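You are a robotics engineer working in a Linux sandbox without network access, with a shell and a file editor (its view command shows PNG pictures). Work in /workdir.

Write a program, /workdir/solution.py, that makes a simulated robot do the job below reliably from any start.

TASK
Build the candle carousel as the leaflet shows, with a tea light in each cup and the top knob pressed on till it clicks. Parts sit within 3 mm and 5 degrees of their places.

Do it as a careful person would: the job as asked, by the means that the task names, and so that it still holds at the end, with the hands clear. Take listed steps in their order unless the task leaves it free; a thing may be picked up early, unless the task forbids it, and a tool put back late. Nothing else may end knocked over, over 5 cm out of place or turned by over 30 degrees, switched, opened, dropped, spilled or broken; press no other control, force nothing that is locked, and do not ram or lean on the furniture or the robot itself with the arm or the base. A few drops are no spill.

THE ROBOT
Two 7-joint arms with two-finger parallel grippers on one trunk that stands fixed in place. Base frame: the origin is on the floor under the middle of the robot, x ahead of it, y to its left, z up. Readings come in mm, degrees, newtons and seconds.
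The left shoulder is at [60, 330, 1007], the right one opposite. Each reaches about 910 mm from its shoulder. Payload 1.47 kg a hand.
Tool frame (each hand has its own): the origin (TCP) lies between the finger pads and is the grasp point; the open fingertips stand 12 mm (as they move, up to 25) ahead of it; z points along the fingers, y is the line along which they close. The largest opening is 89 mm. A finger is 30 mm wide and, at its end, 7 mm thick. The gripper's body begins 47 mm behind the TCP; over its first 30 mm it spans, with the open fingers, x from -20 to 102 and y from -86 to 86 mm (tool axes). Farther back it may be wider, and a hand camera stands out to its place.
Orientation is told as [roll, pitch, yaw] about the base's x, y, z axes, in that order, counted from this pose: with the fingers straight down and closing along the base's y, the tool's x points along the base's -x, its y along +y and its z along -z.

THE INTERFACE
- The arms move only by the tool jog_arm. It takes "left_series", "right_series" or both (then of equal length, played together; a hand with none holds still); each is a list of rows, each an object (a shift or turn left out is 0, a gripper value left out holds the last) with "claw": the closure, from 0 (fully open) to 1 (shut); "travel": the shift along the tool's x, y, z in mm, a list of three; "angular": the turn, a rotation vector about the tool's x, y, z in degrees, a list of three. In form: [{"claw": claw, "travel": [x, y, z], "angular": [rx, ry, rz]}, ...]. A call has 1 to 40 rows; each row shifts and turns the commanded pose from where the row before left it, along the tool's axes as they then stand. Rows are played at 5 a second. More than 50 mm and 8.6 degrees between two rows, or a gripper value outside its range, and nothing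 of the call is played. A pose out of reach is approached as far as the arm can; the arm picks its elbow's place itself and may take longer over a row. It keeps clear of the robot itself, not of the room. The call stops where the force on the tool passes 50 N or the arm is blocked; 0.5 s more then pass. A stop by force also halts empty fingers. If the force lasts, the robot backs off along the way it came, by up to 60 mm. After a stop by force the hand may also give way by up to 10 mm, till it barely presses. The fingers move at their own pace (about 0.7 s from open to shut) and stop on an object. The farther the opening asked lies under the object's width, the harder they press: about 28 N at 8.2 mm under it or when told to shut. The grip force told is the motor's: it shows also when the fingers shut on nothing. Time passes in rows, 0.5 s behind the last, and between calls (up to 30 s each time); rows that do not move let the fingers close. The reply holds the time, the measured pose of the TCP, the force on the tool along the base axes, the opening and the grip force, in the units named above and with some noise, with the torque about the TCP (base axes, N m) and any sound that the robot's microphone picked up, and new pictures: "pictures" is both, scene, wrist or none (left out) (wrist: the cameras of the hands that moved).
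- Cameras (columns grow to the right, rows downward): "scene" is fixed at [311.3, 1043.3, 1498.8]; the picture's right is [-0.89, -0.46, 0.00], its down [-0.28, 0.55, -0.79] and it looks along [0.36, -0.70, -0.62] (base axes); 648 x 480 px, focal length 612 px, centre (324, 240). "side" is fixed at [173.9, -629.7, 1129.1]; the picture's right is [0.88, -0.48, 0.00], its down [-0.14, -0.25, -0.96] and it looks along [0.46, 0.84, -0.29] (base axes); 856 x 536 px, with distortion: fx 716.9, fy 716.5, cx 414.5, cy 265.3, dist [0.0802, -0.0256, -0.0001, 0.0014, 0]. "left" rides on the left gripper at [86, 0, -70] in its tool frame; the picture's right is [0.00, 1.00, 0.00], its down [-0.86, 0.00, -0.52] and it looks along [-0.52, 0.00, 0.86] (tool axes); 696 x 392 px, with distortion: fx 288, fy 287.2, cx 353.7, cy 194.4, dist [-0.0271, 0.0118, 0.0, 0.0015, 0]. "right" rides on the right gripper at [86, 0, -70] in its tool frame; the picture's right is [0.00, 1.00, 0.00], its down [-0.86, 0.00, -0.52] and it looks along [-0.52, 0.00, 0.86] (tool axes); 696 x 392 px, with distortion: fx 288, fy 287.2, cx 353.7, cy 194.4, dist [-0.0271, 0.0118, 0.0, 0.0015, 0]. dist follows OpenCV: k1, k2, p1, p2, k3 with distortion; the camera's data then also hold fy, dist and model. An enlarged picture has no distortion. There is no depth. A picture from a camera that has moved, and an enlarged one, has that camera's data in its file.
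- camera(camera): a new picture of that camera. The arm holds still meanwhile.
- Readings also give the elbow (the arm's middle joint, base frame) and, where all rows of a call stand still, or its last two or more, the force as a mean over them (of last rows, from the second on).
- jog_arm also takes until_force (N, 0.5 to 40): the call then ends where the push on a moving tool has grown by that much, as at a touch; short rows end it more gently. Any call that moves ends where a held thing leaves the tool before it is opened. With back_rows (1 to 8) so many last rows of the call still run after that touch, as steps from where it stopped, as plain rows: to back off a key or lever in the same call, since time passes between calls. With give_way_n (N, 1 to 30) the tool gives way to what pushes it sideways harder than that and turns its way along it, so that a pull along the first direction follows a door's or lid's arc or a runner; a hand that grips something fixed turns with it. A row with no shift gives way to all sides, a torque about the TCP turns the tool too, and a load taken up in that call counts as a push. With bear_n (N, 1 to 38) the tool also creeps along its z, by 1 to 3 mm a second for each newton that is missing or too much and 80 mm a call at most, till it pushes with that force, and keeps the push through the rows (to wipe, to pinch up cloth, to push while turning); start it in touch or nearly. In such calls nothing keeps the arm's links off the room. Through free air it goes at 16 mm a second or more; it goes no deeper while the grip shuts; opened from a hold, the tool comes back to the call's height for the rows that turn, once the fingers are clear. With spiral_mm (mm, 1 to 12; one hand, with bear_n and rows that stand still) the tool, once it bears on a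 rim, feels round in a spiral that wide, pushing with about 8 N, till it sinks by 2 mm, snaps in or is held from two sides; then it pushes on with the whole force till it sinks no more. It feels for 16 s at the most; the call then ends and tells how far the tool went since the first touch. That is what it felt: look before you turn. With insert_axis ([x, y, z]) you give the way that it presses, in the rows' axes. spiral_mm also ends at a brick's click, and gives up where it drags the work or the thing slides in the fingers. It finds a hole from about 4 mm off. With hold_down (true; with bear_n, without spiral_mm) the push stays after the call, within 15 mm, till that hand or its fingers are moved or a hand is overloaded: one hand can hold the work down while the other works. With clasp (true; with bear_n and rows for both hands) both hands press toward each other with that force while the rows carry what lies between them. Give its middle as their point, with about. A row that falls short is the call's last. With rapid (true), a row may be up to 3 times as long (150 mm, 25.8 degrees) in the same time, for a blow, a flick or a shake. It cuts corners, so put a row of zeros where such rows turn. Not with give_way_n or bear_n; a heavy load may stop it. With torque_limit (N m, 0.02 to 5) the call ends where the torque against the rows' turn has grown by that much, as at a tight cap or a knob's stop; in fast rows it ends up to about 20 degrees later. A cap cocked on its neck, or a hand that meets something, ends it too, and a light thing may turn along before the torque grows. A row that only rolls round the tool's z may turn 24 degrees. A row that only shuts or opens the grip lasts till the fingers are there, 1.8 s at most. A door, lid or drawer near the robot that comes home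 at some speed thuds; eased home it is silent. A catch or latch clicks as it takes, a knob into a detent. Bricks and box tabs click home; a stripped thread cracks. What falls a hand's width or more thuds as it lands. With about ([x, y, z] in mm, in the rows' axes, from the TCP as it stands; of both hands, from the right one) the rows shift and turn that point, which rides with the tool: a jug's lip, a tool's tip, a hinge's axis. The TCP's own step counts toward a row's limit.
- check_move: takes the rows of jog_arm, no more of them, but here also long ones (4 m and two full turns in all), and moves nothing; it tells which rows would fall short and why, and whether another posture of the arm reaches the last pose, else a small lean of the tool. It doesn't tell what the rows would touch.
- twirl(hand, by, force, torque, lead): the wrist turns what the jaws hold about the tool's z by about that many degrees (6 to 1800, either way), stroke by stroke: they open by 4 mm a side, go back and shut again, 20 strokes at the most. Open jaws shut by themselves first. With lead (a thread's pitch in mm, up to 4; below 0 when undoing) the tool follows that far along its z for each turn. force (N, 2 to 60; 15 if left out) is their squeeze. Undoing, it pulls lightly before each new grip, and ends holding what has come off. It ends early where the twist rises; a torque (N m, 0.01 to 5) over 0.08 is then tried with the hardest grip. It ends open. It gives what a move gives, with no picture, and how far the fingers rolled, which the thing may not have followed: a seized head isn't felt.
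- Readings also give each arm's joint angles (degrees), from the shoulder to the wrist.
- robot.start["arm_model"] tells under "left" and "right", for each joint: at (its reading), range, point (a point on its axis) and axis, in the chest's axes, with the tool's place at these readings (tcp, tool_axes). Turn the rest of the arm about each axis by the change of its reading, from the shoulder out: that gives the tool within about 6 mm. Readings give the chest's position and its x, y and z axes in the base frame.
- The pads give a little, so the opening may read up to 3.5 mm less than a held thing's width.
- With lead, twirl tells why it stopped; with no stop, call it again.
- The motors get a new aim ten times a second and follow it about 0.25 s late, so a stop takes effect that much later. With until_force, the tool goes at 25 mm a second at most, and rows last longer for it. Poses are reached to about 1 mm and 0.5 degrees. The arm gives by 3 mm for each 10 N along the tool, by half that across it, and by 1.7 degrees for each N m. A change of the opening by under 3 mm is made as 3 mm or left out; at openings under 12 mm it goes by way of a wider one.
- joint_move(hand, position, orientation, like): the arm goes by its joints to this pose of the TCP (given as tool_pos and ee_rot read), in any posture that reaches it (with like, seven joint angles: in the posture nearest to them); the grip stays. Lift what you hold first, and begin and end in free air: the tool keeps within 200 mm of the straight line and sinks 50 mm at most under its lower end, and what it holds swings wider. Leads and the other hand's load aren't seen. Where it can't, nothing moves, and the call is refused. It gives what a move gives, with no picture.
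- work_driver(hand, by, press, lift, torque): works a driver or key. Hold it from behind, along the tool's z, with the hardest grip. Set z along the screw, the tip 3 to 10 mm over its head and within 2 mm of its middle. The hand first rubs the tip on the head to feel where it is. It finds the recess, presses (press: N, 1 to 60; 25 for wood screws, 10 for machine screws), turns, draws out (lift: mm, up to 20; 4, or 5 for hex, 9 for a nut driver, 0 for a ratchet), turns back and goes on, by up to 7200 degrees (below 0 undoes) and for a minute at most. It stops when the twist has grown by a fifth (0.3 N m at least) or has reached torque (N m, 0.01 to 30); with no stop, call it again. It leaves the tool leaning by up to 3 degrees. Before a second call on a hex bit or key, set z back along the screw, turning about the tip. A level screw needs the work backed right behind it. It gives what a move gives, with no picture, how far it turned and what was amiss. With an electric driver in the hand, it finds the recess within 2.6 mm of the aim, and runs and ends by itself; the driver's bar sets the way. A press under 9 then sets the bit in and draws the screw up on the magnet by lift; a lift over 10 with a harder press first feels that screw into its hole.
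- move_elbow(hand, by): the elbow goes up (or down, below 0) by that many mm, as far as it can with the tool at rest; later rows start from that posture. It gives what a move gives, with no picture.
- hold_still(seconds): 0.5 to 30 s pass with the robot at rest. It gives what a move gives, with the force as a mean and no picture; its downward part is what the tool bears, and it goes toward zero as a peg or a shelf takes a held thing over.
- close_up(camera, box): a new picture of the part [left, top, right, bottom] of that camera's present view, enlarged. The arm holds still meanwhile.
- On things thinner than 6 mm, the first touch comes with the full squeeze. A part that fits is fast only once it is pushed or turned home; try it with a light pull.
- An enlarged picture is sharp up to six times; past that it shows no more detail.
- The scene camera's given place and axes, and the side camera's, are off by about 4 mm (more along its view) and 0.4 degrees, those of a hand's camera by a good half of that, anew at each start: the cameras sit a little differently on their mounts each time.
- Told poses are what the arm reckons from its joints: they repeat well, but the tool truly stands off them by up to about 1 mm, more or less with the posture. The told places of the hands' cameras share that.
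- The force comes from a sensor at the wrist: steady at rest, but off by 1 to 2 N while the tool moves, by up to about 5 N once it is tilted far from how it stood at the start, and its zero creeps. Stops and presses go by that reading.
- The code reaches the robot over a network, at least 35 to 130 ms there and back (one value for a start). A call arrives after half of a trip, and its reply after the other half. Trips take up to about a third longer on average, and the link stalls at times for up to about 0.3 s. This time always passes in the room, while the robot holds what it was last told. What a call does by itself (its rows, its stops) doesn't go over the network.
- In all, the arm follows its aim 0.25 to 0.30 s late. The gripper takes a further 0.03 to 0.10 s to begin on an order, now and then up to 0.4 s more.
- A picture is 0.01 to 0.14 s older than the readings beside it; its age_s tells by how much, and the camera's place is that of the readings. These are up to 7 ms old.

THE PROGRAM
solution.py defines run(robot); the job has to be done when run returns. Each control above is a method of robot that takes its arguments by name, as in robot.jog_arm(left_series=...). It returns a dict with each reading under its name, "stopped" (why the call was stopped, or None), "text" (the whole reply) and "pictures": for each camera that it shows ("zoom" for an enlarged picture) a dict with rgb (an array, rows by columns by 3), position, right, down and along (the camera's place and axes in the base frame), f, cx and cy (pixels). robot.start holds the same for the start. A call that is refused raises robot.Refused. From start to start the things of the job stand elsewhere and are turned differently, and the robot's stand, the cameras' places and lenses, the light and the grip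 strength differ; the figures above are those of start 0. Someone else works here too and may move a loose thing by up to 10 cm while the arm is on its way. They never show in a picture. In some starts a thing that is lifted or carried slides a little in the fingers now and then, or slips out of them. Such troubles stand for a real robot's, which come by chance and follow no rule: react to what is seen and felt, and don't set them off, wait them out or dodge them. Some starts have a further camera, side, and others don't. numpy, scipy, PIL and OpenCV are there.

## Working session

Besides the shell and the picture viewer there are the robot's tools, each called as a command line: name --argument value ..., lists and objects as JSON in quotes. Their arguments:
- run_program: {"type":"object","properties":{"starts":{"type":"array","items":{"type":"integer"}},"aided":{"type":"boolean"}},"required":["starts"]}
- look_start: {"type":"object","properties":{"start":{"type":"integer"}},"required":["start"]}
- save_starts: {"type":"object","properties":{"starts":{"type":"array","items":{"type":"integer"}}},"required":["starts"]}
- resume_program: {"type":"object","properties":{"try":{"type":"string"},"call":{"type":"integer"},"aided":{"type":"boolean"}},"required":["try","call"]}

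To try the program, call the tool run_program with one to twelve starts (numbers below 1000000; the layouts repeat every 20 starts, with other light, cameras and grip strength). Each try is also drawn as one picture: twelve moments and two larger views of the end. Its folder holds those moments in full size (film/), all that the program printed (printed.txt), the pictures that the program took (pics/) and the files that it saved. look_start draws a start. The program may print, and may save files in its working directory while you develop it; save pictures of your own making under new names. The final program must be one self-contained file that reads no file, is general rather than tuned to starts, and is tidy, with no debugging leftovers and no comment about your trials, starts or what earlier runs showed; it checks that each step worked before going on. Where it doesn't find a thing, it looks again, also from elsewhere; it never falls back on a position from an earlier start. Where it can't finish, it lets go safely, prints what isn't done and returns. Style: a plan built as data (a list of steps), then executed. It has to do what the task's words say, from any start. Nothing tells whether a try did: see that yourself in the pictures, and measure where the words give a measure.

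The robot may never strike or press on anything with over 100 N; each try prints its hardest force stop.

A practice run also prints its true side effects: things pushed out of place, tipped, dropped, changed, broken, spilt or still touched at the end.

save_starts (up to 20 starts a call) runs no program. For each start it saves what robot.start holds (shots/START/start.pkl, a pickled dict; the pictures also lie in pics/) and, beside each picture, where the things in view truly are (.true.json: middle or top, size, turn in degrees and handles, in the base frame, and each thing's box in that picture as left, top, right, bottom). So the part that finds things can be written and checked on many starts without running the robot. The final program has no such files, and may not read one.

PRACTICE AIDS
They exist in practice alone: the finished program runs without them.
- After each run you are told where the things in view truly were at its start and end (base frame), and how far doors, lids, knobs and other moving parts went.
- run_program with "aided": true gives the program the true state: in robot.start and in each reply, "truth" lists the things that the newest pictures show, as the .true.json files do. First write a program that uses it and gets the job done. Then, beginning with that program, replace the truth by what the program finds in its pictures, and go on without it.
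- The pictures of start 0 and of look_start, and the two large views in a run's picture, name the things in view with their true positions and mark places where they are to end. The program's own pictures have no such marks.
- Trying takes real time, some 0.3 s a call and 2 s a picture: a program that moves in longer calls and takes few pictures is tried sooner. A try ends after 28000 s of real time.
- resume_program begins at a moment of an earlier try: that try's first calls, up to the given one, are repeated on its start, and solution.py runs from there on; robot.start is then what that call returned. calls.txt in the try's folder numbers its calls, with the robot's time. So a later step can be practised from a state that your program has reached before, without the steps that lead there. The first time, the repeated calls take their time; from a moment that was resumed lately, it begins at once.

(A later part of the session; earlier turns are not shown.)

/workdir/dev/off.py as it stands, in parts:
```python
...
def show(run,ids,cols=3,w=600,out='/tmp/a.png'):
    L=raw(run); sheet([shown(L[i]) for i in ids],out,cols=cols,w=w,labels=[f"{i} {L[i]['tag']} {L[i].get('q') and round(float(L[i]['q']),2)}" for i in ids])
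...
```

```bash
cd /workdir/dev; cat harness.py off.py summ.py build.sh; ls /workdir /workdir/runs | tail -30; grep -n -i -A60 "fit knob" /workdir/runs/021_start55/out.txt | head -150
```

```text
# ============================================================ development harness (not part of the final program)
import pickle, time, sys, traceback
np.set_printoptions(precision=1, suppress=True, linewidth=200)
LOG, OUT, STATE = [], open('out.txt', 'w'), {'clock': 0, 'truth': None, 'pic': None, 'reply': None}
_print = print
def log(*a):
    _print(f"[{STATE['clock']:6.1f} #{STATE.get('n', 0)}]", *a, file=OUT, flush=True)
def print(*a):
    log("PRINT", *a); _print(f"[{STATE['clock']:.0f}]", *a)
CENTRE = {"post": ("carousel post", [0, 0, 83.5]), "tree": ("wooden tree", [0, 0, 22.5]), "cup": ("candle cup", [0, 0, 6.5]),
          "tea light": ("tea light", [0, 0, 8]), "hub": ("fan hub", [0, 0, 7]), "blade": ("fan blade", [38, 0, 4]), "knob": ("knob", [0, 0, 11]), "base": ("base", [0, 0, -9])}

class Spy:
    def __init__(s, robot): s.robot, s.start, s.Refused = robot, robot.start, robot.Refused
    def __getattr__(s, name):
        def call(**k):
            r = getattr(s.robot, name)(**k)
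            STATE['n'] = STATE.get('n', 0) + 1
            STATE['clock'] = r.get('clock', STATE['clock'])
            if r.get('pictures'): STATE['pic'], STATE['truth'] = next(iter(r['pictures'].values())), r.get('truth')
            if name == 'jog_arm': STATE['reply'] = r
            if r.get('heard'): log('      HEARD', r['heard'])
            if r.get('stopped') and 'as much as was asked' not in r['stopped']: log('      STOPPED', r['stopped'])
            return r
        return call

def wrapm(cls, name):
    def deco(f):
        old = getattr(cls, name)
        setattr(cls, name, lambda self, *a, **k: f(old, self, *a, **k))
    return deco

def snapshot(eye):
    ix = {id(t): i for i, t in enumerate(eye.scene)}
    return [(t.kind.name, t.place.copy(), "hand" if t.host is eye.arm else ix.get(id(t.host)), t.seat and t.seat.number) for t in eye.scene]

def record(eye, tag, **k):
    pic = dict(STATE['pic']); pic['rgb'] = cv2.imencode('.jpg', pic['rgb'][:, :, ::-1], [cv2.IMWRITE_JPEG_QUALITY, 95, cv2.IMWRITE_JPEG_SAMPLING_FACTOR, cv2.IMWRITE_JPEG_SAMPLING_FACTOR_444])[1]
    LOG.append(dict(tag=tag, pic=pic, hand=eye.arm.pose, mount=eye.mount, width=eye.arm.width, truth=STATE['truth'], clock=STATE['clock'], n=STATE['n'], things=snapshot(eye), **k))

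@wrapm(Eye, 'view')
def _(old, eye, points=None):
    v = old(eye, points)
    if points is None: record(eye, ('whole',))
    return v

@wrapm(Eye, 'calibrate')
def _(old, eye):
    m = eye.mount; ok = old(eye); record(eye, ('fingers',)); log('mount shift', (eye.mount - m)[:3, 3], 'told', m[:3, 3], ok); return ok

@wrapm(Eye, 'measure')
def _(old, eye, thing, *a, **k):
    f = sys._getframe(2); names = []
    while f and len(names) < 8: names.append(f.f_code.co_name); f = f.f_back
    who = next((n for n in names if n in ('pick', 'approach', 'place', 'search', 'check', 'survey', 'find_base', 'press', 'turn_up', 'set_down', 'regrip')), '?')
    eye.arm.settle(); before = thing.pose; q = old(eye, thing, *a, **k); T = thing.pose
    U = upright(eye.arm.pose)[:3, :3]
    d = np.r_[(T[:3, 3] - before[:3, 3]) @ U, Rotation.from_matrix(T[:3, :3] @ before[:3, :3].T).as_rotvec(degrees=True) @ U]
    extra = ''
    if thing.seat: off = inverse(thing.seat.pose) @ T; extra = f' seat-off {off[:3, 3]} lean {lean_of(off):.1f} yaw {yaw_of(off):.1f}'
    name, c = CENTRE.get(thing.kind.name, ('zzz', 0))
    tr = [t for t in STATE['truth'] or [] if name in t['name']]
    if tr:
        t = min(tr, key=lambda t: norm(apply(T, c) - t['centre']))
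        if norm(apply(T, c) - t['centre']) < 30: extra += f" truth-mine {(t['centre'] - apply(T, c)) @ U} tilt {t['tilt']}"
    log(f"    see#{len(LOG)} {who} {thing.kind.name}{' held' if thing.host is eye.arm else ''} q={q if q is None else round(float(q), 2)} at {T[:3, 3]} lean {lean_of(T):.1f} d {d}{extra}")
    record(eye, (who, thing.kind.name), before=before, after=T, q=q, index=next((i for i, t in enumerate(eye.scene) if t is thing), None), held=thing.host is eye.arm)
    return q

@wrapm(Arm, 'lower')
def _(old, arm, height, force, stride):
    aim = arm.aim[:3, 3].copy(); met = old(arm, height, force, stride); r = STATE['reply']
    log(f"    lower {force} N met {met} z {arm.height:.1f} gap {arm.height - STATE.get('home', height):.1f} side {(arm.pose[:3, 3] - aim)[:2] @ upright(arm.pose)[:2, :2]} F {np.array(r['left_ft_force'])} w {arm.width}")
    return met

@wrapm(Arm, 'grip')
def _(old, arm, width):
    old(arm, width)
    if abs(arm.width - width) > 2: log(f"    grip {width:.1f} -> {arm.width} F {STATE['reply']['left_gripper_force']}")

@wrapm(Space, 'route')
def _(old, space, a, b):
    t = time.process_time(); legs = old(space, a, b)
    log('    route to', b, np.array([r for _, r in legs]), f'{time.process_time() - t:.1f}s'); return legs

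@wrapm(Builder, 'pick')
def _(old, b, part, *a):
    log('PICK', part.kind.name, part.position, a if np.ndim(a[0]) == 0 else ''); STATE.pop('home', None); return old(b, part, *a)

@wrapm(Builder, 'seating_stance')
def _(old, b, part, *a):
    stance = old(b, part, *a)
    if stance is not None: STATE['home'] = stance[2]
    log('  INSERT', part.kind.name, stance if stance is not None else '[no room]', 'pad', round(pad_height(part.kind, part.place), 1)); return stance

@wrapm(Builder, 'insert')
def _(old, b, part, *a):
    ok = old(b, part, *a); STATE.pop('home', None)
    log('  INSERTED' if ok else '  JAMMED', part.kind.name); return ok

_run = run
def run(robot):
    try:
        _run(Spy(robot))
    except Exception:
        log(traceback.format_exc()); raise
    finally:
        log('END cpu', round(time.process_time()))
        pickle.dump(LOG, open('log.pkl', 'wb'))
import os; os.environ['OMP_NUM_THREADS']='1'; os.environ['OPENBLAS_NUM_THREADS']='1'
from final import *; from logs import *; import time, sys
cv2.setNumThreads(1); np.set_printoptions(precision=2, suppress=True, linewidth=170)
K={k.name:k for k in (BASE,POST,TREE,CUP,LIGHT,HUB,BLADE,KNOB)}
OFF=pickle.load(open('/workdir/dev/off.pkl','rb'))
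def camera_frame(picture):
    camera = frame(*picture["position"]); camera[:3, :3] = Rotation.from_matrix(np.c_[picture["right"], picture["down"], picture["along"]]).as_matrix(); return camera
def poses_of(e):
    T = e['things']
    def pose(i):
        name, place, host, seat = T[i]
        return place if host is None else (e['hand'] if host == 'hand' else pose(host)) @ place
    return [pose(i) for i in range(len(T))]
def view_of(e,off=None):
    p=pic(e)
    if off is None: return View(p,e['hand']@e['mount'])
    C=camera_frame(p); C[:3,3]-=e['hand'][:3,:3]@off
    if 'dist' in p:
        A=np.array([[p['f'],0,p['cx']-.5],[0,p['fy'],p['cy']-.5],[0,0,1]]); B=A.copy(); B[1,1]=B[0,0]
        p['rgb']=cv2.undistort(p['rgb'],A,np.array(p['dist']),None,B)
    return View(p,C)
def others_of(e,i,P=None):
    P=P or poses_of(e)
    return [([Solid(corners_of(p)) for p in fingers(e['width'])],e['hand'])]+[(K[t[0]].body,P[k]) for k,t in enumerate(e['things']) if k!=i and t[0] in K]
def draw(view, solids, pose, others=(), s=2, im=None, crop=False, gamma=1):
    if im is None: im = cv2.resize((view.rgb**gamma*255).astype(np.uint8), None, fx=s, fy=s, interpolation=cv2.INTER_CUBIC)
    P, N, _ = view.outline(solids, pose, others)
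    if not len(P): return im
    U = view.project(P); sup = view.support(view.edges,U[:,None], N[:,None])
    for u, q in zip((U + .5) * s - .5, sup):
        cv2.circle(im, tuple(np.round(u * 16).astype(int)), 12, (0, 0, 255) if q > .4 else (255, 0, 255), -1, cv2.LINE_AA, 4)
    if crop:
        lo = np.maximum((U.min(0) - 15) * s, 0).astype(int); hi = ((U.max(0) + 15) * s).astype(int)
        im = im[lo[1]:hi[1], lo[0]:hi[0]]
    return im
def shown(e):
    v=view_of(e)
    if 'after' not in e: return (v.rgb*255).astype(np.uint8)
    k=K[e['tag'][1]]
    return draw(v,k.body+k.marks+(k.peg if e['held'] else ()),e['after'],others_of(e,e['index']))
def show(run,ids,cols=3,w=600,out='/tmp/a.png'):
    L=raw(run); sheet([shown(L[i]) for i in ids],out,cols=cols,w=w,labels=[f"{i} {L[i]['tag']} {L[i].get('q') and round(float(L[i]['q']),2)}" for i in ids])
class Dummy:
    start=pickle.load(open('/workdir/shots/0/start.pkl','rb'))
def builder_of(e):
    b=Builder(Dummy()); b.arm.pose=b.arm.aim=e['hand'].copy(); b.arm.width=e['width']
    b.scene[:]=[Thing(K[t[0]],t[1]) for t in e['things']]
    for t,(n,p,h,s) in zip(b.scene,e['things']):
        t.host=b.arm if h=='hand' else None if h is None else b.scene[h]
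        if s is not None: t.seat=Seat(t.kind,t.host,s)
    return b
import sys,re,glob,collections,numpy as np
S=collections.defaultdict(list); P=collections.defaultdict(list); Q=collections.defaultdict(list)
for f in sorted(sum([glob.glob(f'/workdir/runs/{a}*/out.txt') for a in sys.argv[1:]],[])):
    r=f.split('/')[-2]
    for l in open(f):
        m=re.search(r'INSERT (.*?) \[',l)
        if m: kind=m.group(1); cur=[]; S[kind].append(cur)
        m=re.search(r'lower (\d+) N met (\w+) z \S+ gap (\S+)',l)
        if m and 'cur' in dir() and cur is not None: cur.append(float(m.group(3)))
        if 'JAMMED' in l: cur.append('J'); cur=None
        if 'INSERTED' in l: cur=None
        m=re.search(r'see#\d+ (\w+) (.*?) q=(\S+)',l)
        if m and m.group(3)!='None' and m.group(1)!='search': Q[m.group(1),m.group(2)].append(float(m.group(3)))
        m=re.search(r'see#\d+ place (.*?) q=.*seat-off \[(.*?)\] lean (\S+) yaw (\S+)',l)
        if m: P[m.group(1)].append([*map(float,m.group(2).split()),float(m.group(3)),float(m.group(4))])
        if 'PRINT' in l or 'STOPPED' in l or 'thud' in l or 'Traceback' in l: print(r,l.strip()[:150])
np.set_printoptions(precision=1,suppress=True)
for k,v in S.items():
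    first=[c[0] for c in v if c]
    print(k,len(v),'jams',sum('J' in c for c in v),'second',sum(len(c)>1 for c in v),'gap',np.percentile([c[-1] for c in v if c and 'J' not in c],[0,50,100]),[c for c in v if len(c)>1][:14])
for k,v in P.items():
    v=np.array(v); print('placed',k,len(v),'med',np.median(v,0),'max',np.abs(v).max(0), 'norm max',round(np.linalg.norm(v[:,:3],axis=1).max(),1))
print('; '.join(f"{k[0]} {k[1]} {np.min(v):.2f}/{np.percentile(v,10):.2f}" for k,v in sorted(Q.items())))
#!/bin/bash
# build.sh [dev]
cd /workdir/dev; cat p1_kit.py p2_hand.py p3_sight.py p4_eye.py p5_job.py > final.py 2>/dev/null
if [ "$1" = dev ]; then cat final.py harness.py > ../solution.py; elif [ "$1" = final ]; then cp final.py ../solution.py; fi
019_start27
019_start34
019_start37
019_start38
019_start39
019_start40
019_start41
019_start42
019_start43
019_start44
019_start45
019_start46
020_start40
020_start41
020_start42
020_start43
020_start44
020_start45
021_start27
021_start47
021_start48
021_start49
021_start50
021_start51
021_start52
021_start53
021_start54
021_start55
021_start56
021_start57
312:[ 797.3 #551] PRINT fit knob 1: the knob is no longer where it was
313-[ 797.3 #551]     route to [ 589.8  129.9 1027.     0.    31.     0. ] [ 7. 14.] 0.2s
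314-[ 805.4 #557]     see#161 survey base q=0.64 at [725.1 249.9 744.2] lean 0.1 d [-1.  -0.5  0.1  0.1 -0.1 -0. ]
315-[ 805.4 #558]     see#162 check post q=None at [724.5 249.7 744.7] lean 0.1 d [0. 0. 0. 0. 0. 0.] seat-off [-0.6 -0.2  0.4] lean 0.2 yaw 0.0
316-[ 805.4 #559]     see#163 check tree q=None at [725.6 323.9 744.3] lean 0.1 d [0. 0. 0. 0. 0. 0.] seat-off [ 0. -0.  0.] lean 0.0 yaw 0.0
317-[ 805.4 #560]     see#164 check tree q=0.57 at [725.4 176.1 744.4] lean 0.1 d [ 0.8  0.2  0.2 -0.2 -0.   0. ] seat-off [0.8 0.2 0.2] lean 0.2 yaw -0.0
318-[ 805.4 #561]     see#165 check cup q=None at [770.2 204.6 740.3] lean 0.1 d [0. 0. 0. 0. 0. 0.] seat-off [0.5 0.  1.2] lean 0.0 yaw 0.0
319-[ 805.4 #562]     see#166 check cup q=None at [680.8 295.2 739.9] lean 0.1 d [0. 0. 0. 0. 0. 0.] seat-off [ 0.4 -0.   0.6] lean 0.1 yaw 0.0
320-[ 805.4 #563]     see#167 check cup q=None at [770.4 295.7 739.9] lean 0.0 d [0. 0. 0. 0. 0. 0.] seat-off [-0.1  1.1  0.7] lean 0.1 yaw 0.0
321-[ 805.4 #564]     see#168 check cup q=None at [679.9 204.5 739.6] lean 0.1 d [0. 0. 0. 0. 0. 0.] seat-off [ 0.2 -0.8  0.4] lean 0.0 yaw 0.0
322-[ 805.4 #565]     see#169 check tea light q=None at [680.8 295.2 741.4] lean 0.1 d [0. 0. 0. 0. 0. 0.] seat-off [0. 0. 0.] lean 0.0 yaw 0.0
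323-[ 805.4 #566]     see#170 check tea light q=None at [770.2 204.6 741.8] lean 0.1 d [0. 0. 0. 0. 0. 0.] seat-off [ 0. -0.  0.] lean 0.0 yaw -0.0
324-[ 805.4 #567]     see#171 check tea light q=0.85 at [681.3 204.9 741.6] lean 0.7 d [ 1.4  0.4  0.4  0.1 -0.8 -0. ] seat-off [1.4 0.4 0.4] lean 0.8 yaw -0.0
325-[ 805.4 #568]     see#172 check tea light q=None at [770.4 295.7 741.4] lean 0.0 d [0. 0. 0. 0. 0. 0.] seat-off [0. 0. 0.] lean 0.0 yaw -0.0
326-[ 805.4 #569]     see#173 check hub q=None at [724.2 249.1 899.3] lean 0.8 d [0. 0. 0. 0. 0. 0.] seat-off [-0.4 -0.7 -0.4] lean 0.8 yaw -58.0
327-[ 805.4 #570]     see#174 check blade q=0.53 at [698.9 234.2 913.5] lean 1.9 d [ 0.3  1.   0.5  0.8 -1.   0.1] seat-off [-0.8 -0.7  0.5] lean 1.3 yaw 0.1
328-[ 805.4 #571]     see#175 check blade q=0.68 at [699.2 265.3 913.4] lean 3.3 d [ 1.4  2.2 -0.  -0.1 -3.2  0.6] seat-off [-0.2 -2.6 -0.1] lean 3.2 yaw 0.6
329-[ 805.4 #572]     see#176 check blade q=None at [749.7 264.6 913.5] lean 0.8 d [0. 0. 0. 0. 0. 0.] seat-off [ 0. -0. -0.] lean 0.0 yaw -0.0
330-[ 805.4 #573]     see#177 check blade q=None at [750.6 234.6 913.1] lean 0.8 d [0. 0. 0. 0. 0. 0.] seat-off [0. 0. 0.] lean 0.0 yaw 0.0
331-[ 805.4 #574]     see#178 check blade q=0.59 at [725.3 278.1 913.3] lean 2.1 d [ 1.9 -0.8 -0.3 -2.2 -1.5  0.9] seat-off [-0.9 -1.9 -0.3] lean 2.6 yaw 0.9
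332-[ 805.4 #575]     see#179 check blade q=0.66 at [726.8 219.9 912.1] lean 4.7 d [ 1.7  1.  -0.7  3.8  1.   0.3] seat-off [-1.   1.8 -0.7] lean 3.9 yaw 0.3
333-[ 805.4 #576]     see#180 search knob q=0.66 at [590.5 311.6 726.3] lean 0.0 d [ 0.4  0.3  0.3 -0.   0.   0. ]
334-[ 805.4 #577]     see#181 search knob q=0.25 at [508.  371.3 726. ] lean 0.0 d [0. 0. 0. 0. 0. 0.]
335-[ 805.4 #578]     see#182 search knob q=None at [842.  291.3 726. ] lean 0.0 d [0. 0. 0. 0. 0. 0.]
336-[ 805.4 #578] PICK knob [590.5 311.6 726.3] (12,)
337-[ 805.4 #578]     route to [588.7 315.6 808.8 -66.   12.    0. ] [14.  11.9] 0.3s
338-[ 822.7 #583]     see#183 pick knob q=0.69 at [590.5 311.4 726.7] lean 0.1 d [ 0.2 -0.   0.5 -0.  -0.   0. ]
339-[ 825.4 #585]     lower 8 N met False z 763.7 gap -0.5 side [-0.4 -0.1] F [-0.6 -0.5 -0.4] w 34.8
340-[ 826.4 #587]     see#184 pick knob q=0.68 at [590.8 311.5 726.8] lean 0.0 d [ 0.1  0.3  0.   0.   0.1 -0. ]
341:[ 832.4 #591] PRINT fit knob 1: the knob is not between the fingers
342-[ 832.4 #591]     route to [ 589.8  439.9 1027.     0.    31.     0. ] [11.6 14. ] 0.4s
343-[ 839.7 #597]     see#186 survey base q=0.64 at [725.7 250.9 744.4] lean 0.1 d [ 0.6  1.   0.2 -0.1 -0.1  0. ]
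344-[ 839.7 #598]     see#187 check post q=None at [725.1 250.7 744.9] lean 0.2 d [0. 0. 0. 0. 0. 0.] seat-off [-0.6 -0.2  0.4] lean 0.2 yaw 0.0
345-[ 839.7 #599]     see#188 check tree q=0.64 at [726.2 324.8 744.4] lean 0.1 d [-0.1 -0.1  0.   0.   0.  -0. ] seat-off [-0.1 -0.1  0. ] lean 0.1 yaw 0.0
346-[ 839.7 #600]     see#189 check tree q=None at [725.2 176.9 744.5] lean 0.1 d [0. 0. 0. 0. 0. 0.] seat-off [-0.  0.  0.] lean 0.0 yaw 0.0
347-[ 839.7 #601]     see#190 check cup q=None at [770.9 205.6 740.6] lean 0.1 d [0. 0. 0. 0. 0. 0.] seat-off [0.5 0.  1.2] lean 0.0 yaw 0.0
348-[ 839.7 #602]     see#191 check cup q=None at [681.4 296.2 740. ] lean 0.1 d [0. 0. 0. 0. 0. 0.] seat-off [ 0.4 -0.   0.6] lean 0.1 yaw 0.0
349-[ 839.7 #603]     see#192 check cup q=None at [771.  296.7 740. ] lean 0.1 d [0. 0. 0. 0. 0. 0.] seat-off [-0.1  1.1  0.7] lean 0.1 yaw 0.0
350-[ 839.7 #604]     see#193 check cup q=None at [680.6 205.5 739.9] lean 0.1 d [0. 0. 0. 0. 0. 0.] seat-off [ 0.2 -0.8  0.4] lean 0.0 yaw 0.0
351-[ 839.7 #605]     see#194 check tea light q=0.84 at [681.5 295.5 742.3] lean 0.9 d [ 0.1 -0.8  0.9 -0.7 -0.5 -0. ] seat-off [ 0.2 -0.8  0.9] lean 0.8 yaw 0.0
352-[ 839.7 #606]     see#195 check tea light q=None at [770.9 205.6 742.1] lean 0.1 d [0. 0. 0. 0. 0. 0.] seat-off [ 0. -0.  0.] lean 0.0 yaw 0.0
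353-[ 839.7 #607]     see#196 check tea light q=None at [680.6 205.5 741.4] lean 0.1 d [0. 0. 0. 0. 0. 0.] seat-off [ 0. -0.  0.] lean 0.0 yaw -0.0
354-[ 839.7 #608]     see#197 check tea light q=None at [771.  296.7 741.5] lean 0.1 d [0. 0. 0. 0. 0. 0.] seat-off [ 0. -0. -0.] lean 0.0 yaw 0.0
355-[ 839.7 #609]     see#198 check hub q=None at [724.7 250.5 899.5] lean 0.7 d [0. 0. 0. 0. 0. 0.] seat-off [-0.4 -0.7 -0.4] lean 0.8 yaw -58.0
356-[ 839.7 #610]     see#199 check blade q=0.57 at [700.  234.  913.2] lean 2.6 d [ 0.9 -0.6 -0.1  0.4 -2.3 -0.3] seat-off [-0.4  1.  -0.1] lean 2.3 yaw -0.3
357-[ 839.7 #611]     see#200 check blade q=0.62 at [699.4 264.3 912.8] lean 4.3 d [ 1.2 -0.2 -0.8 -2.6 -3.7  0.2] seat-off [-1.2 -0.4 -0.8] lean 4.6 yaw 0.2
358-[ 839.7 #612]     see#201 check blade q=None at [750.2 266.  913.7] lean 0.7 d [0. 0. 0. 0. 0. 0.] seat-off [ 0. -0. -0.] lean 0.0 yaw -0.0
359-[ 839.7 #613]     see#202 check blade q=None at [751.  236.1 913.4] lean 0.7 d [0. 0. 0. 0. 0. 0.] seat-off [-0.  0.  0.] lean 0.0 yaw 0.0
360-[ 839.7 #614]     see#203 check blade q=0.59 at [725.2 281.2 913.9] lean 3.1 d [ 1.4  0.9  0.1 -3.2 -1.5  0.2] seat-off [ 0.9 -1.4  0.1] lean 3.6 yaw 0.2
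361-[ 839.7 #615]     see#204 check blade q=None at [725.5 220.3 913.1] lean 0.7 d [0. 0. 0. 0. 0. 0.] seat-off [0. 0. 0.] lean 0.0 yaw -0.0
362-[ 839.7 #616]     see#205 search knob q=0.72 at [595.1 308.3 726.3] lean 0.1 d [-0.7  0.2  0.   0.  -0.   0. ]
363-[ 839.7 #617]     see#206 search knob q=None at [725.8 250.1 744.4] lean 0.0 d [0. 0. 0. 0. 0. 0.]
364-[ 839.7 #617] PICK knob [595.1 308.3 726.3] (16,)
365-[ 839.7 #617]     route to [590.8 304.4 809.3  41.7  16.    0. ] [14.  12.2] 0.2s
366-[ 855.8 #622]     see#207 pick knob q=0.72 at [595.  308.4 726.5] lean 0.1 d [-0.1  0.2  0.2 -0.  -0.1 -0. ]
367-[ 858.6 #624]     lower 8 N met False z 764.6 gap 0.2 side [ 0.4 -0.2] F [-0.6 -0.2 -0.5] w 34.4
368-[ 859.6 #626]     see#208 pick knob q=0.64 at [595.2 308.4 726.6] lean 0.2 d [ 0.2 -0.2  0.1 -0.1 -0.1 -0. ]
369-[ 861.4 #627]     grip 8.0 -> 2.8 F 5.7
370:[ 865.8 #630] PRINT fit knob 1: the knob is not between the fingers
371-[ 865.8 #630]     route to [ 529.8  279.9 1037.     0.    31.     0. ] [12.4 14. ] 0.2s
372-[ 872.6 #636]     see#210 survey base q=0.64 at [725.5 250.3 744.7] lean 0.1 d [-0.2 -0.6  0.3  0.  -0.2  0.2]
373-[ 872.6 #637]     see#211 check post q=None at [724.8 250.1 745.2] lean 0.4 d [0. 0. 0. 0. 0. 0.] seat-off [-0.6 -0.2  0.4] lean 0.2 yaw 0.0
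374-[ 872.6 #638]     see#212 check tree q=0.54 at [726.3 324.5 744.6] lean 0.2 d [ 0.5  0.2 -0.  -0.1  0.1 -0. ] seat-off [ 0.5  0.2 -0. ] lean 0.2 yaw 0.0
375-[ 872.6 #639]     see#213 check tree q=None at [725.2 176.3 744.8] lean 0.1 d [0. 0. 0. 0. 0. 0.] seat-off [ 0.  0. -0.] lean 0.0 yaw 0.0
376-[ 872.6 #640]     see#214 check cup q=None at [770.8 205.1 741.1] lean 0.2 d [0. 0. 0. 0. 0. 0.] seat-off [0.5 0.  1.2] lean 0.0 yaw 0.0
377-[ 872.6 #641]     see#215 check cup q=None at [681.  295.5 740.2] lean 0.2 d [0. 0. 0. 0. 0. 0.] seat-off [ 0.4 -0.   0.6] lean 0.1 yaw 0.0
378-[ 872.6 #642]     see#216 check cup q=None at [770.6 296.2 740.5] lean 0.2 d [0. 0. 0. 0. 0. 0.] seat-off [-0.1  1.1  0.7] lean 0.1 yaw 0.0
379-[ 872.6 #643]     see#217 check cup q=None at [680.5 204.7 740.1] lean 0.2 d [0. 0. 0. 0. 0. 0.] seat-off [ 0.2 -0.8  0.4] lean 0.0 yaw 0.0
380-[ 872.6 #644]     see#218 check tea light q=None at [681.  295.5 741.7] lean 0.2 d [0. 0. 0. 0. 0. 0.] seat-off [ 0. -0.  0.] lean 0.0 yaw -0.0
381-[ 872.6 #645]     see#219 check tea light q=None at [770.8 205.1 742.6] lean 0.2 d [0. 0. 0. 0. 0. 0.] seat-off [-0. -0.  0.] lean 0.0 yaw -0.0
382-[ 872.6 #646]     see#220 check tea light q=0.86 at [681.8 204.9 742.4] lean 1.2 d [ 1.3  0.1  0.9 -0.5 -0.8 -0. ] seat-off [1.3 0.2 0.9] lean 1.0 yaw 0.0
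383-[ 872.6 #647]     see#221 check tea light q=None at [770.6 296.2 742. ] lean 0.2 d [0. 0. 0. 0. 0. 0.] seat-off [ 0. -0.  0.] lean 0.0 yaw -0.0
384-[ 872.6 #648]     see#222 check hub q=None at [723.9 249.8 899.8] lean 0.7 d [0. 0. 0. 0. 0. 0.] seat-off [-0.4 -0.7 -0.4] lean 0.8 yaw -58.0
385-[ 872.6 #649]     see#223 check blade q=0.69 at [700.2 233.8 912.4] lean 4.4 d [ 1.8 -0.  -1.   2.  -3.1 -0.1] seat-off [-1.5  1.  -1. ] lean 3.7 yaw -0.1
386-[ 872.6 #650]     see#224 check blade q=0.52 at [698.5 265.1 914. ] lean 1.6 d [ 1.1  1.3  0.3 -0.9 -1.3 -0.2] seat-off [-0.4 -1.6  0.2] lean 1.6 yaw -0.2
387-[ 872.6 #651]     see#225 check blade q=None at [749.3 265.5 914.1] lean 0.7 d [0. 0. 0. 0. 0. 0.] seat-off [ 0. -0.  0.] lean 0.0 yaw 0.0
388-[ 872.6 #652]     see#226 check blade q=None at [750.3 235.5 913.7] lean 0.7 d [0. 0. 0. 0. 0. 0.] seat-off [-0.  0.  0.] lean 0.0 yaw -0.0
389-[ 872.6 #653]     see#227 check blade q=None at [722.9 279.6 914.1] lean 0.7 d [0. 0. 0. 0. 0. 0.] seat-off [-0.  0.  0.] lean 0.0 yaw -0.0
390-[ 872.6 #654]     see#228 check blade q=None at [724.8 219.7 913.4] lean 0.7 d [0. 0. 0. 0. 0. 0.] seat-off [0. 0. 0.] lean 0.0 yaw -0.0
391-[ 872.6 #655]     see#229 search knob q=0.87 at [599.4 307.5 726.7] lean 0.0 d [ 0.5 -0.2  0.2  0.  -0.   0. ]
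392-[ 872.6 #656]     see#230 search knob q=0.38 at [505.8 474.9 726.7] lean 0.0 d [ 0.9  1.3  0.2 -0.   0.   0. ]
393-[ 872.6 #656] PICK knob [599.4 307.5 726.7] (20,)
394-[ 872.6 #656]     route to [595.2 301.7 810.   53.6  20.    0. ] [14.  11.6] 0.2s
395-[ 889.5 #661]     see#231 pick knob q=0.75 at [599.3 307.9 727. ] lean 0.2 d [ 0.3  0.4  0.3 -0.  -0.1  0. ]
396-[ 892.2 #663]     lower 8 N met False z 765.4 gap 0.1 side [ 0.6 -0. ] F [-0.6 -0.1 -0.5] w 34.4
397-[ 893.3 #665]     see#232 pick knob q=0.69 at [599.1 307.8 726.7] lean 0.2 d [-0.2  0.  -0.3 -0.  -0.1 -0. ]
398:[ 899.3 #669] PRINT fit knob 1: the knob is not between the fingers
399-[ 899.3 #669]     route to [ 599.8  279.9 1007.     0.    31.     0. ] [11.4 14. ] 0.2s
400-[ 906.2 #675]     see#234 survey base q=0.77 at [725.2 250.3 744.7] lean 0.2 d [-0.2  0.  -0.  -0.  -0.  -0.3]
401-[ 906.2 #676]     see#235 check post q=None at [724.6 250.1 745.1] lean 0.4 d [0. 0. 0. 0. 0. 0.] seat-off [-0.6 -0.2  0.4] lean 0.2 yaw 0.0
402-[ 906.2 #677]     see#236 check tree q=0.59 at [726.  324.5 744.6] lean 0.1 d [ 0.1  0.2  0.1  0.1  0.1 -0. ] seat-off [0.1 0.2 0.1] lean 0.1 yaw -0.0
403-[ 906.2 #678]     see#237 check tree q=None at [724.6 176.3 744.8] lean 0.2 d [0. 0. 0. 0. 0. 0.] seat-off [ 0. -0.  0.] lean 0.0 yaw -0.0
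404-[ 906.2 #679]     see#238 check cup q=None at [770.3 204.9 741.1] lean 0.2 d [0. 0. 0. 0. 0. 0.] seat-off [0.5 0.  1.2] lean 0.0 yaw 0.0
405-[ 906.2 #680]     see#239 check cup q=None at [681.  295.7 740.1] lean 0.2 d [0. 0. 0. 0. 0. 0.] seat-off [ 0.4 -0.   0.6] lean 0.1 yaw 0.0
406-[ 906.2 #681]     see#240 check cup q=None at [770.6 296.  740.4] lean 0.3 d [0. 0. 0. 0. 0. 0.] seat-off [-0.1  1.1  0.7] lean 0.1 yaw 0.0
407-[ 906.2 #682]     see#241 check cup q=None at [680.1 204.9 740. ] lean 0.2 d [0. 0. 0. 0. 0. 0.] seat-off [ 0.2 -0.8  0.4] lean 0.0 yaw 0.0
408-[ 906.2 #683]     see#242 check tea light q=None at [681.  295.7 741.6] lean 0.2 d [0. 0. 0. 0. 0. 0.] seat-off [0. 0. 0.] lean 0.0 yaw 0.0
409-[ 906.2 #684]     see#243 check tea light q=None at [770.3 205.  742.6] lean 0.2 d [0. 0. 0. 0. 0. 0.] seat-off [ 0. -0.  0.] lean 0.0 yaw 0.0
410-[ 906.2 #685]     see#244 check tea light q=0.86 at [681.3 204.7 742.6] lean 1.0 d [ 1.2 -0.2  1.  -0.8 -0.2 -0. ] seat-off [ 1.2 -0.2  1. ] lean 0.8 yaw 0.0
411-[ 906.2 #686]     see#245 check tea light q=None at [770.6 296.1 741.9] lean 0.3 d [0. 0. 0. 0. 0. 0.] seat-off [0. 0. 0.] lean 0.0 yaw 0.0
412-[ 906.2 #687]     see#246 check hub q=None at [723.6 249.9 899.7] lean 0.7 d [0. 0. 0. 0. 0. 0.] seat-off [-0.4 -0.7 -0.4] lean 0.8 yaw -58.0
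413-[ 906.2 #688]     see#247 check blade q=0.71 at [699.6 233.8 912.7] lean 2.8 d [ 1.6 -0.3 -0.7  0.8 -2.1 -0.5] seat-off [-1.2  1.1 -0.7] lean 2.3 yaw -0.4
414-[ 906.2 #689]     see#248 check blade q=0.55 at [698.8 264.9 913.2] lean 2.0 d [ 1.6  0.8 -0.5 -1.2 -1.5 -0.1] seat-off [-1.  -1.5 -0.5] lean 2.0 yaw -0.0
415-[ 906.2 #690]     see#249 check blade q=None at [749.1 265.5 914.1] lean 0.7 d [0. 0. 0. 0. 0. 0.] seat-off [ 0. -0.  0.] lean 0.0 yaw -0.0
416-[ 906.2 #691]     see#250 check blade q=None at [749.9 235.5 913.7] lean 0.7 d [0. 0. 0. 0. 0. 0.] seat-off [-0.  0.  0.] lean 0.0 yaw 0.0
417-[ 906.2 #692]     see#251 check blade q=0.62 at [724.6 279.2 914.3] lean 1.6 d [ 1.9 -0.6  0.3 -1.9 -0.7  0.8] seat-off [-0.6 -1.9  0.3] lean 2.0 yaw 0.8
418-[ 906.2 #693]     see#252 check blade q=0.5 at [726.4 219.4 913.2] lean 2.8 d [ 2.1 -0.4 -0.3  2.1  1.1 -0.1] seat-off [ 0.5  2.1 -0.3] lean 2.4 yaw -0.1
419-[ 906.2 #694]     see#253 search knob q=0.89 at [603.2 309.7 726.6] lean 0.0 d [-0.5 -3.3  0.2  0.  -0.   0. ]
420-[ 906.2 #695]     see#254 search knob q=0.06 at [551.8  49.  726.4] lean 0.0 d [0. 0. 0. 0. 0. 0.]
421-[ 906.2 #696]     see#255 search knob q=0.19 at [507.8  31.  726.4] lean 0.0 d [0. 0. 0. 0. 0. 0.]
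422-[ 906.2 #697]     see#256 search knob q=0.09 at [657.8 701.  726.4] lean 0.0 d [0. 0. 0. 0. 0. 0.]
423-[ 906.2 #698]     see#257 search knob q=0.09 at [ 551.8 -133.   726.4] lean 0.0 d [0. 0. 0. 0. 0. 0.]
424-[ 906.2 #698] PICK knob [603.2 309.7 726.6] (24,)
425-[ 906.2 #698]     route to [599.2 302.1 810.1  61.9  24.    0. ] [14.  11.8] 0.2s
426-[ 926.4 #703]     see#258 pick knob q=0.76 at [603.6 309.9 727. ] lean 0.1 d [ 0.3 -0.2  0.4 -0.  -0.1  0. ]
427-[ 929.4 #705]     lower 8 N met False z 765.9 gap 0.4 side [ 0.  -0.2] F [-0.5 -0.2 -0.5] w 34.4
428-[ 930.5 #707]     see#259 pick knob q=0.72 at [603.2 310.  726.6] lean 0.2 d [-0.1  0.3 -0.3 -0.  -0.1 -0. ]
429-[ 932.0 #708]     grip 8.0 -> 10.8 F 19.1
430:[ 936.2 #711] PRINT fit knob 1: the knob is not between the fingers
431-[ 936.2 #711]     route to [ 589.8  129.9 1027.     0.    31.     0. ] [11.2 14. ] 0.2s
432-[ 943.2 #717]     see#261 survey base q=0.69 at [725.6 249.8 744.6] lean 0.2 d [ 0.4 -0.6 -0.1  0.1 -0.1 -0.1]
433-[ 943.2 #718]     see#262 check post q=None at [725.  249.5 745.1] lean 0.5 d [0. 0. 0. 0. 0. 0.] seat-off [-0.6 -0.2  0.4] lean 0.2 yaw 0.0
434-[ 943.2 #719]     see#263 check tree q=None at [726.4 323.8 744.6] lean 0.2 d [0. 0. 0. 0. 0. 0.] seat-off [-0. -0.  0.] lean 0.0 yaw -0.0
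435-[ 943.2 #720]     see#264 check tree q=0.57 at [725.7 176.  744.7] lean 0.2 d [ 0.8  0.2  0.  -0.1  0.2 -0. ] seat-off [0.8 0.2 0. ] lean 0.2 yaw -0.0
436-[ 943.2 #721]     see#265 check cup q=None at [770.7 204.3 741. ] lean 0.3 d [0. 0. 0. 0. 0. 0.] seat-off [0.5 0.  1.2] lean 0.0 yaw 0.0
437-[ 943.2 #722]     see#266 check cup q=None at [681.5 295.2 740. ] lean 0.3 d [0. 0. 0. 0. 0. 0.] seat-off [ 0.4 -0.   0.6] lean 0.1 yaw 0.0
438-[ 943.2 #723]     see#267 check cup q=None at [771.  295.4 740.5] lean 0.3 d [0. 0. 0. 0. 0. 0.] seat-off [-0.1  1.1  0.7] lean 0.1 yaw 0.0
439-[ 943.2 #724]     see#268 check cup q=None at [680.4 204.4 739.9] lean 0.3 d [0. 0. 0. 0. 0. 0.] seat-off [ 0.2 -0.8  0.4] lean 0.0 yaw 0.0
440-[ 943.2 #725]     see#269 check tea light q=None at [681.5 295.2 741.5] lean 0.3 d [0. 0. 0. 0. 0. 0.] seat-off [0. 0. 0.] lean 0.0 yaw -0.0
441-[ 943.2 #726]     see#270 check tea light q=None at [770.7 204.3 742.5] lean 0.3 d [0. 0. 0. 0. 0. 0.] seat-off [ 0. -0.  0.] lean 0.0 yaw -0.0
442-[ 943.2 #727]     see#271 check tea light q=0.85 at [681.6 204.7 741.7] lean 0.7 d [ 1.2  0.2  0.3  0.  -0.4  0. ] seat-off [1.2 0.3 0.3] lean 0.4 yaw -0.0
443-[ 943.2 #728]     see#272 check tea light q=None at [771.  295.4 742. ] lean 0.3 d [0. 0. 0. 0. 0. 0.] seat-off [ 0. -0.  0.] lean 0.0 yaw -0.0
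444-[ 943.2 #729]     see#273 check hub q=None at [723.8 249.2 899.7] lean 0.8 d [0. 0. 0. 0. 0. 0.] seat-off [-0.4 -0.7 -0.4] lean 0.8 yaw -58.0
445-[ 943.2 #730]     see#274 check blade q=0.53 at [699.  234.1 913.6] lean 1.8 d [ 0.9  0.7  0.3  0.8 -0.7  0.3] seat-off [-1.1 -0.1  0.3] lean 1.1 yaw 0.3
446-[ 943.2 #731]     see#275 check blade q=0.68 at [699.2 265.2 913.4] lean 3.5 d [ 1.8  1.8 -0.2 -0.1 -3.1  0.7] seat-off [-0.7 -2.5 -0.3] lean 3.0 yaw 0.7
447-[ 943.2 #732]     see#276 check blade q=None at [749.3 264.7 914. ] lean 0.8 d [0. 0. 0. 0. 0. 0.] seat-off [-0. -0. -0.] lean 0.0 yaw -0.0
448-[ 943.2 #733]     see#277 check blade q=None at [750.1 234.7 913.7] lean 0.8 d [0. 0. 0. 0. 0. 0.] seat-off [-0.  0.  0.] lean 0.0 yaw -0.0
449-[ 943.2 #734]     see#278 check blade q=0.58 at [725.2 278.1 913.5] lean 2.3 d [ 2.2 -0.9 -0.5 -2.3 -1.3  1. ] seat-off [-1.  -2.2 -0.5] lean 2.6 yaw 1.0
450-[ 943.2 #735]     see#279 check blade q=0.67 at [726.9 220.  912.2] lean 4.7 d [ 2.4  0.9 -1.1  4.   1.1  0.6] seat-off [-0.8  2.4 -1.1] lean 4.1 yaw 0.5
451-[ 943.2 #736]     see#280 search knob q=0.67 at [606.  309.7 726.3] lean 0.0 d [-0.1  0.3  0.1 -0.   0.   0. ]
452-[ 943.2 #737]     see#281 search knob q=0.29 at [508.2 371.3 726.2] lean 0.0 d [0. 0. 0. 0. 0. 0.]
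453-[ 943.2 #737] PICK knob [606.  309.7 726.3] (28,)
454-[ 943.2 #737]     route to [602.  300.7 810.   65.9  28.    0. ] [14.  10.4] 0.2s
455-[ 962.1 #742]     see#282 pick knob q=0.78 at [606.  310.1 727.1] lean 0.0 d [ 0.4  0.2  0.8 -0.  -0.   0. ]
456-[ 964.8 #744]     lower 8 N met False z 765.8 gap 0.1 side [ 0.1 -0.3] F [-0.6 -0.3 -0.4] w 34.4
457-[ 965.8 #746]     see#283 pick knob q=0.73 at [606.  309.7 726.9] lean 0.1 d [-0.4 -0.1 -0.2 -0.  -0.2  0. ]
458:[ 971.7 #750] PRINT fit knob 1: the knob is not between the fingers
459:[ 971.7 #750] PRINT Not done: fit knob 1, press knob 1, inspect, withdraw
460-[ 971.7 #750]     route to [ 539.8  279.9 1047.     0.    31.     0. ] [11.1] 0.1s
461-[ 975.0 #751] END cpu 245
```

```bash
cd /workdir/dev; python -c "
from off import *
show('021_start55',[183,184,208,232,259,283])
"; sed -n 586,592p ../runs/021_start55/calls.txt | cut -c1-300; ls ../runs/021_start55; grep -h -A8 "PICK knob" ../runs/021_start5[0-4]/out.txt | cut -c1-170
```

```text
586 826.4 s hold_still
587 826.5 s close_up
588 828.0 s jog_arm
589 829.0 s hold_still
590 830.6 s jog_arm
591 832.4 s jog_arm
592 834.3 s jog_arm
calls.txt
film
film.png
log.pkl
out.txt
pics
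printed.txt
solution.py
[ 830.0 #586] PICK knob [586.9 250.2 727. ] (0,)
[ 830.0 #586]     route to [586.9 250.2 807.4  71.4   0.    0. ] [14.  14.   7.2] 1.1s
[ 844.7 #592]     see#184 pick knob q=0.7 at [587.1 251.1 727.1] lean 0.0 d [ 0.8  0.1  0.2 -0.  -0.   0. ]
[ 847.5 #594]     lower 8 N met False z 762.4 gap -0.2 side [-0.1 -0.4] F [-0.8 -0.4 -0.2] w 34.9
[ 848.6 #596]     see#185 pick knob q=0.64 at [587.  251.  726.6] lean 0.1 d [-0.1  0.1 -0.6  0.   0.  -0. ]
[ 850.0 #597]     grip 8.0 -> 16.8 F 21.0
[ 855.0 #602]     see#186 pick knob held q=0.63 at [587.1 251.5 771.6] lean 0.2 d [ 0.   0.   0.1  0.1 -0.2 -0. ]
[ 855.0 #602]     route to [701.3 249.5 983.8   0.9  -0.2  -0. ] [ 6.1 14.  14. ] 1.2s
[ 865.1 #607]     see#187 approach knob held q=0.6 at [701.  248.6 947.8] lean 0.3 d [0.2 0.  0.3 0.  0.1 0. ]
--
[ 787.3 #562] PICK knob [585.6 247.8 726.7] (0,)
[ 787.3 #562]     route to [585.6 247.8 807.2  67.1   0.    0. ] [14.  14.   6.8] 1.0s
[ 801.6 #568]     see#177 pick knob q=0.66 at [587.1 249.6 726.6] lean 0.1 d [ 2.3 -0.7 -0.1  0.   0.  -0. ]
[ 804.4 #570]     lower 8 N met False z 761.7 gap -0.4 side [-0.2 -0.4] F [0.1 0.  0.5] w 34.9
[ 805.5 #572]     see#178 pick knob q=0.67 at [587.  249.5 726.2] lean 0.2 d [-0.1  0.1 -0.4  0.   0.1 -0. ]
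[ 807.1 #573]     grip 8.0 -> 16.8 F 21.0
[ 812.0 #578]     see#179 pick knob held q=0.64 at [586.7 249.6 771.7] lean 0.5 d [ 0.   0.   0.   0.2  0.2 -0. ]
[ 812.0 #578]     route to [700.6 246.1 983.7   5.    0.5  -0.1] [ 5.3 14.  14. ] 1.2s
[ 821.8 #583]     see#180 approach knob held q=0.6 at [701.2 246.1 948.2] lean 0.5 d [ 0.1 -0.   0.1 -0.2 -0.  -0. ]
--
[ 807.0 #540] PICK knob [586.4 250.6 726.2] (0,)
[ 807.0 #540]     route to [586.4 250.6 806.7  71.4   0.    0. ] [12.8 14.   7.4] 0.9s
[ 821.6 #546]     see#156 pick knob q=0.68 at [586.8 250.4 727. ] lean 0.1 d [-0.1 -0.5  0.7 -0.   0.1  0. ]
[ 824.7 #548]     lower 8 N met False z 761.8 gap -0.6 side [ 0.6 -0.1] F [-0.3  0.5 -0.7] w 34.7
[ 825.8 #550]     see#157 pick knob q=0.62 at [586.9 250.9 726.7] lean 0.3 d [ 0.5  0.1 -0.3  0.   0.1 -0. ]
[ 827.3 #551]     grip 8.0 -> 16.8 F 20.7
[ 832.4 #556]     see#158 pick knob held q=0.6 at [586.7 250.5 771.7] lean 0.4 d [ 0.1  0.1  0.   0.4 -0.4 -0. ]
[ 832.4 #556]     route to [700.4 249.2 983.5   1.4  -0.2  -0.4] [ 7. 14. 14.] 1.3s
[ 842.5 #561]     see#159 approach knob held q=0.57 at [700.4 248.5 948.6] lean 0.1 d [ 0.2 -0.   0.2 -0.1  0.4  0. ]
--
[ 790.3 #540] PICK knob [586.8 249.8 726.7] (0,)
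[ 790.3 #540]     route to [586.8 249.8 807.1  75.3   0.    0. ] [14.  14.   6.7] 0.9s
[ 804.6 #546]     see#156 pick knob q=0.68 at [586.5 249.6 726.9] lean 0.0 d [-0.2  0.2  0.2  0.  -0.  -0. ]
[ 807.6 #548]     lower 8 N met False z 762.9 gap 0.6 side [0.1 0.6] F [ 0.   0.6 -0.8] w 34.8
[ 808.7 #550]     see#157 pick knob q=0.64 at [586.2 249.7 726.7] lean 0.0 d [ 0.   0.3 -0.2 -0.   0.  -0. ]
[ 810.3 #551]     grip 8.0 -> 16.8 F 19.8
[ 815.2 #556]     see#158 pick knob held q=0.61 at [586.2 249.6 771.2] lean 0.8 d [ 0.  -0.  -0.  -0.3 -0.7 -0. ]
[ 815.2 #556]     route to [700.7 248.2 984.7   1.2  -0.8   0.1] [ 7.2 14.  14. ] 1.2s
[ 825.2 #561]     see#159 approach knob held q=0.6 at [700.2 248.  948.3] lean 0.7 d [ 0.2 -0.   0.3  0.   0.6 -0. ]
--
[ 819.5 #543] PICK knob [587.6 251.2 727.2] (0,)
[ 819.5 #543]     route to [587.6 251.2 807.6  75.5   0.    0. ] [13.1 14.   7. ] 0.9s
[ 834.3 #549]     see#157 pick knob q=0.7 at [587.2 250.7 727.1] lean 0.0 d [-0.6  0.2 -0.1 -0.   0.   0. ]
[ 837.5 #551]     lower 8 N met False z 762.7 gap 0.1 side [0.2 1. ] F [-0.5 -0.1 -0.5] w 34.9
[ 838.6 #553]     see#158 pick knob q=0.66 at [587.1 250.6 726.9] lean 0.1 d [-0.1  0.1 -0.2  0.   0.  -0. ]
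[ 840.3 #554]     grip 8.0 -> 16.6 F 20.6
[ 845.5 #559]     see#159 pick knob held q=0.6 at [587.3 250.8 771.6] lean 0.2 d [ 0.1 -0.   0.1 -0.1 -0.2 -0. ]
[ 845.5 #559]     route to [701.  250.2 984.    1.1  -0.1  -0. ] [ 7.1 14.  14. ] 1.4s
[ 856.0 #564]     see#160 approach knob held q=0.61 at [700.7 250.5 948.2] lean 0.4 d [ 0.2  0.   0.3 -0.2  0.5  0. ]
```

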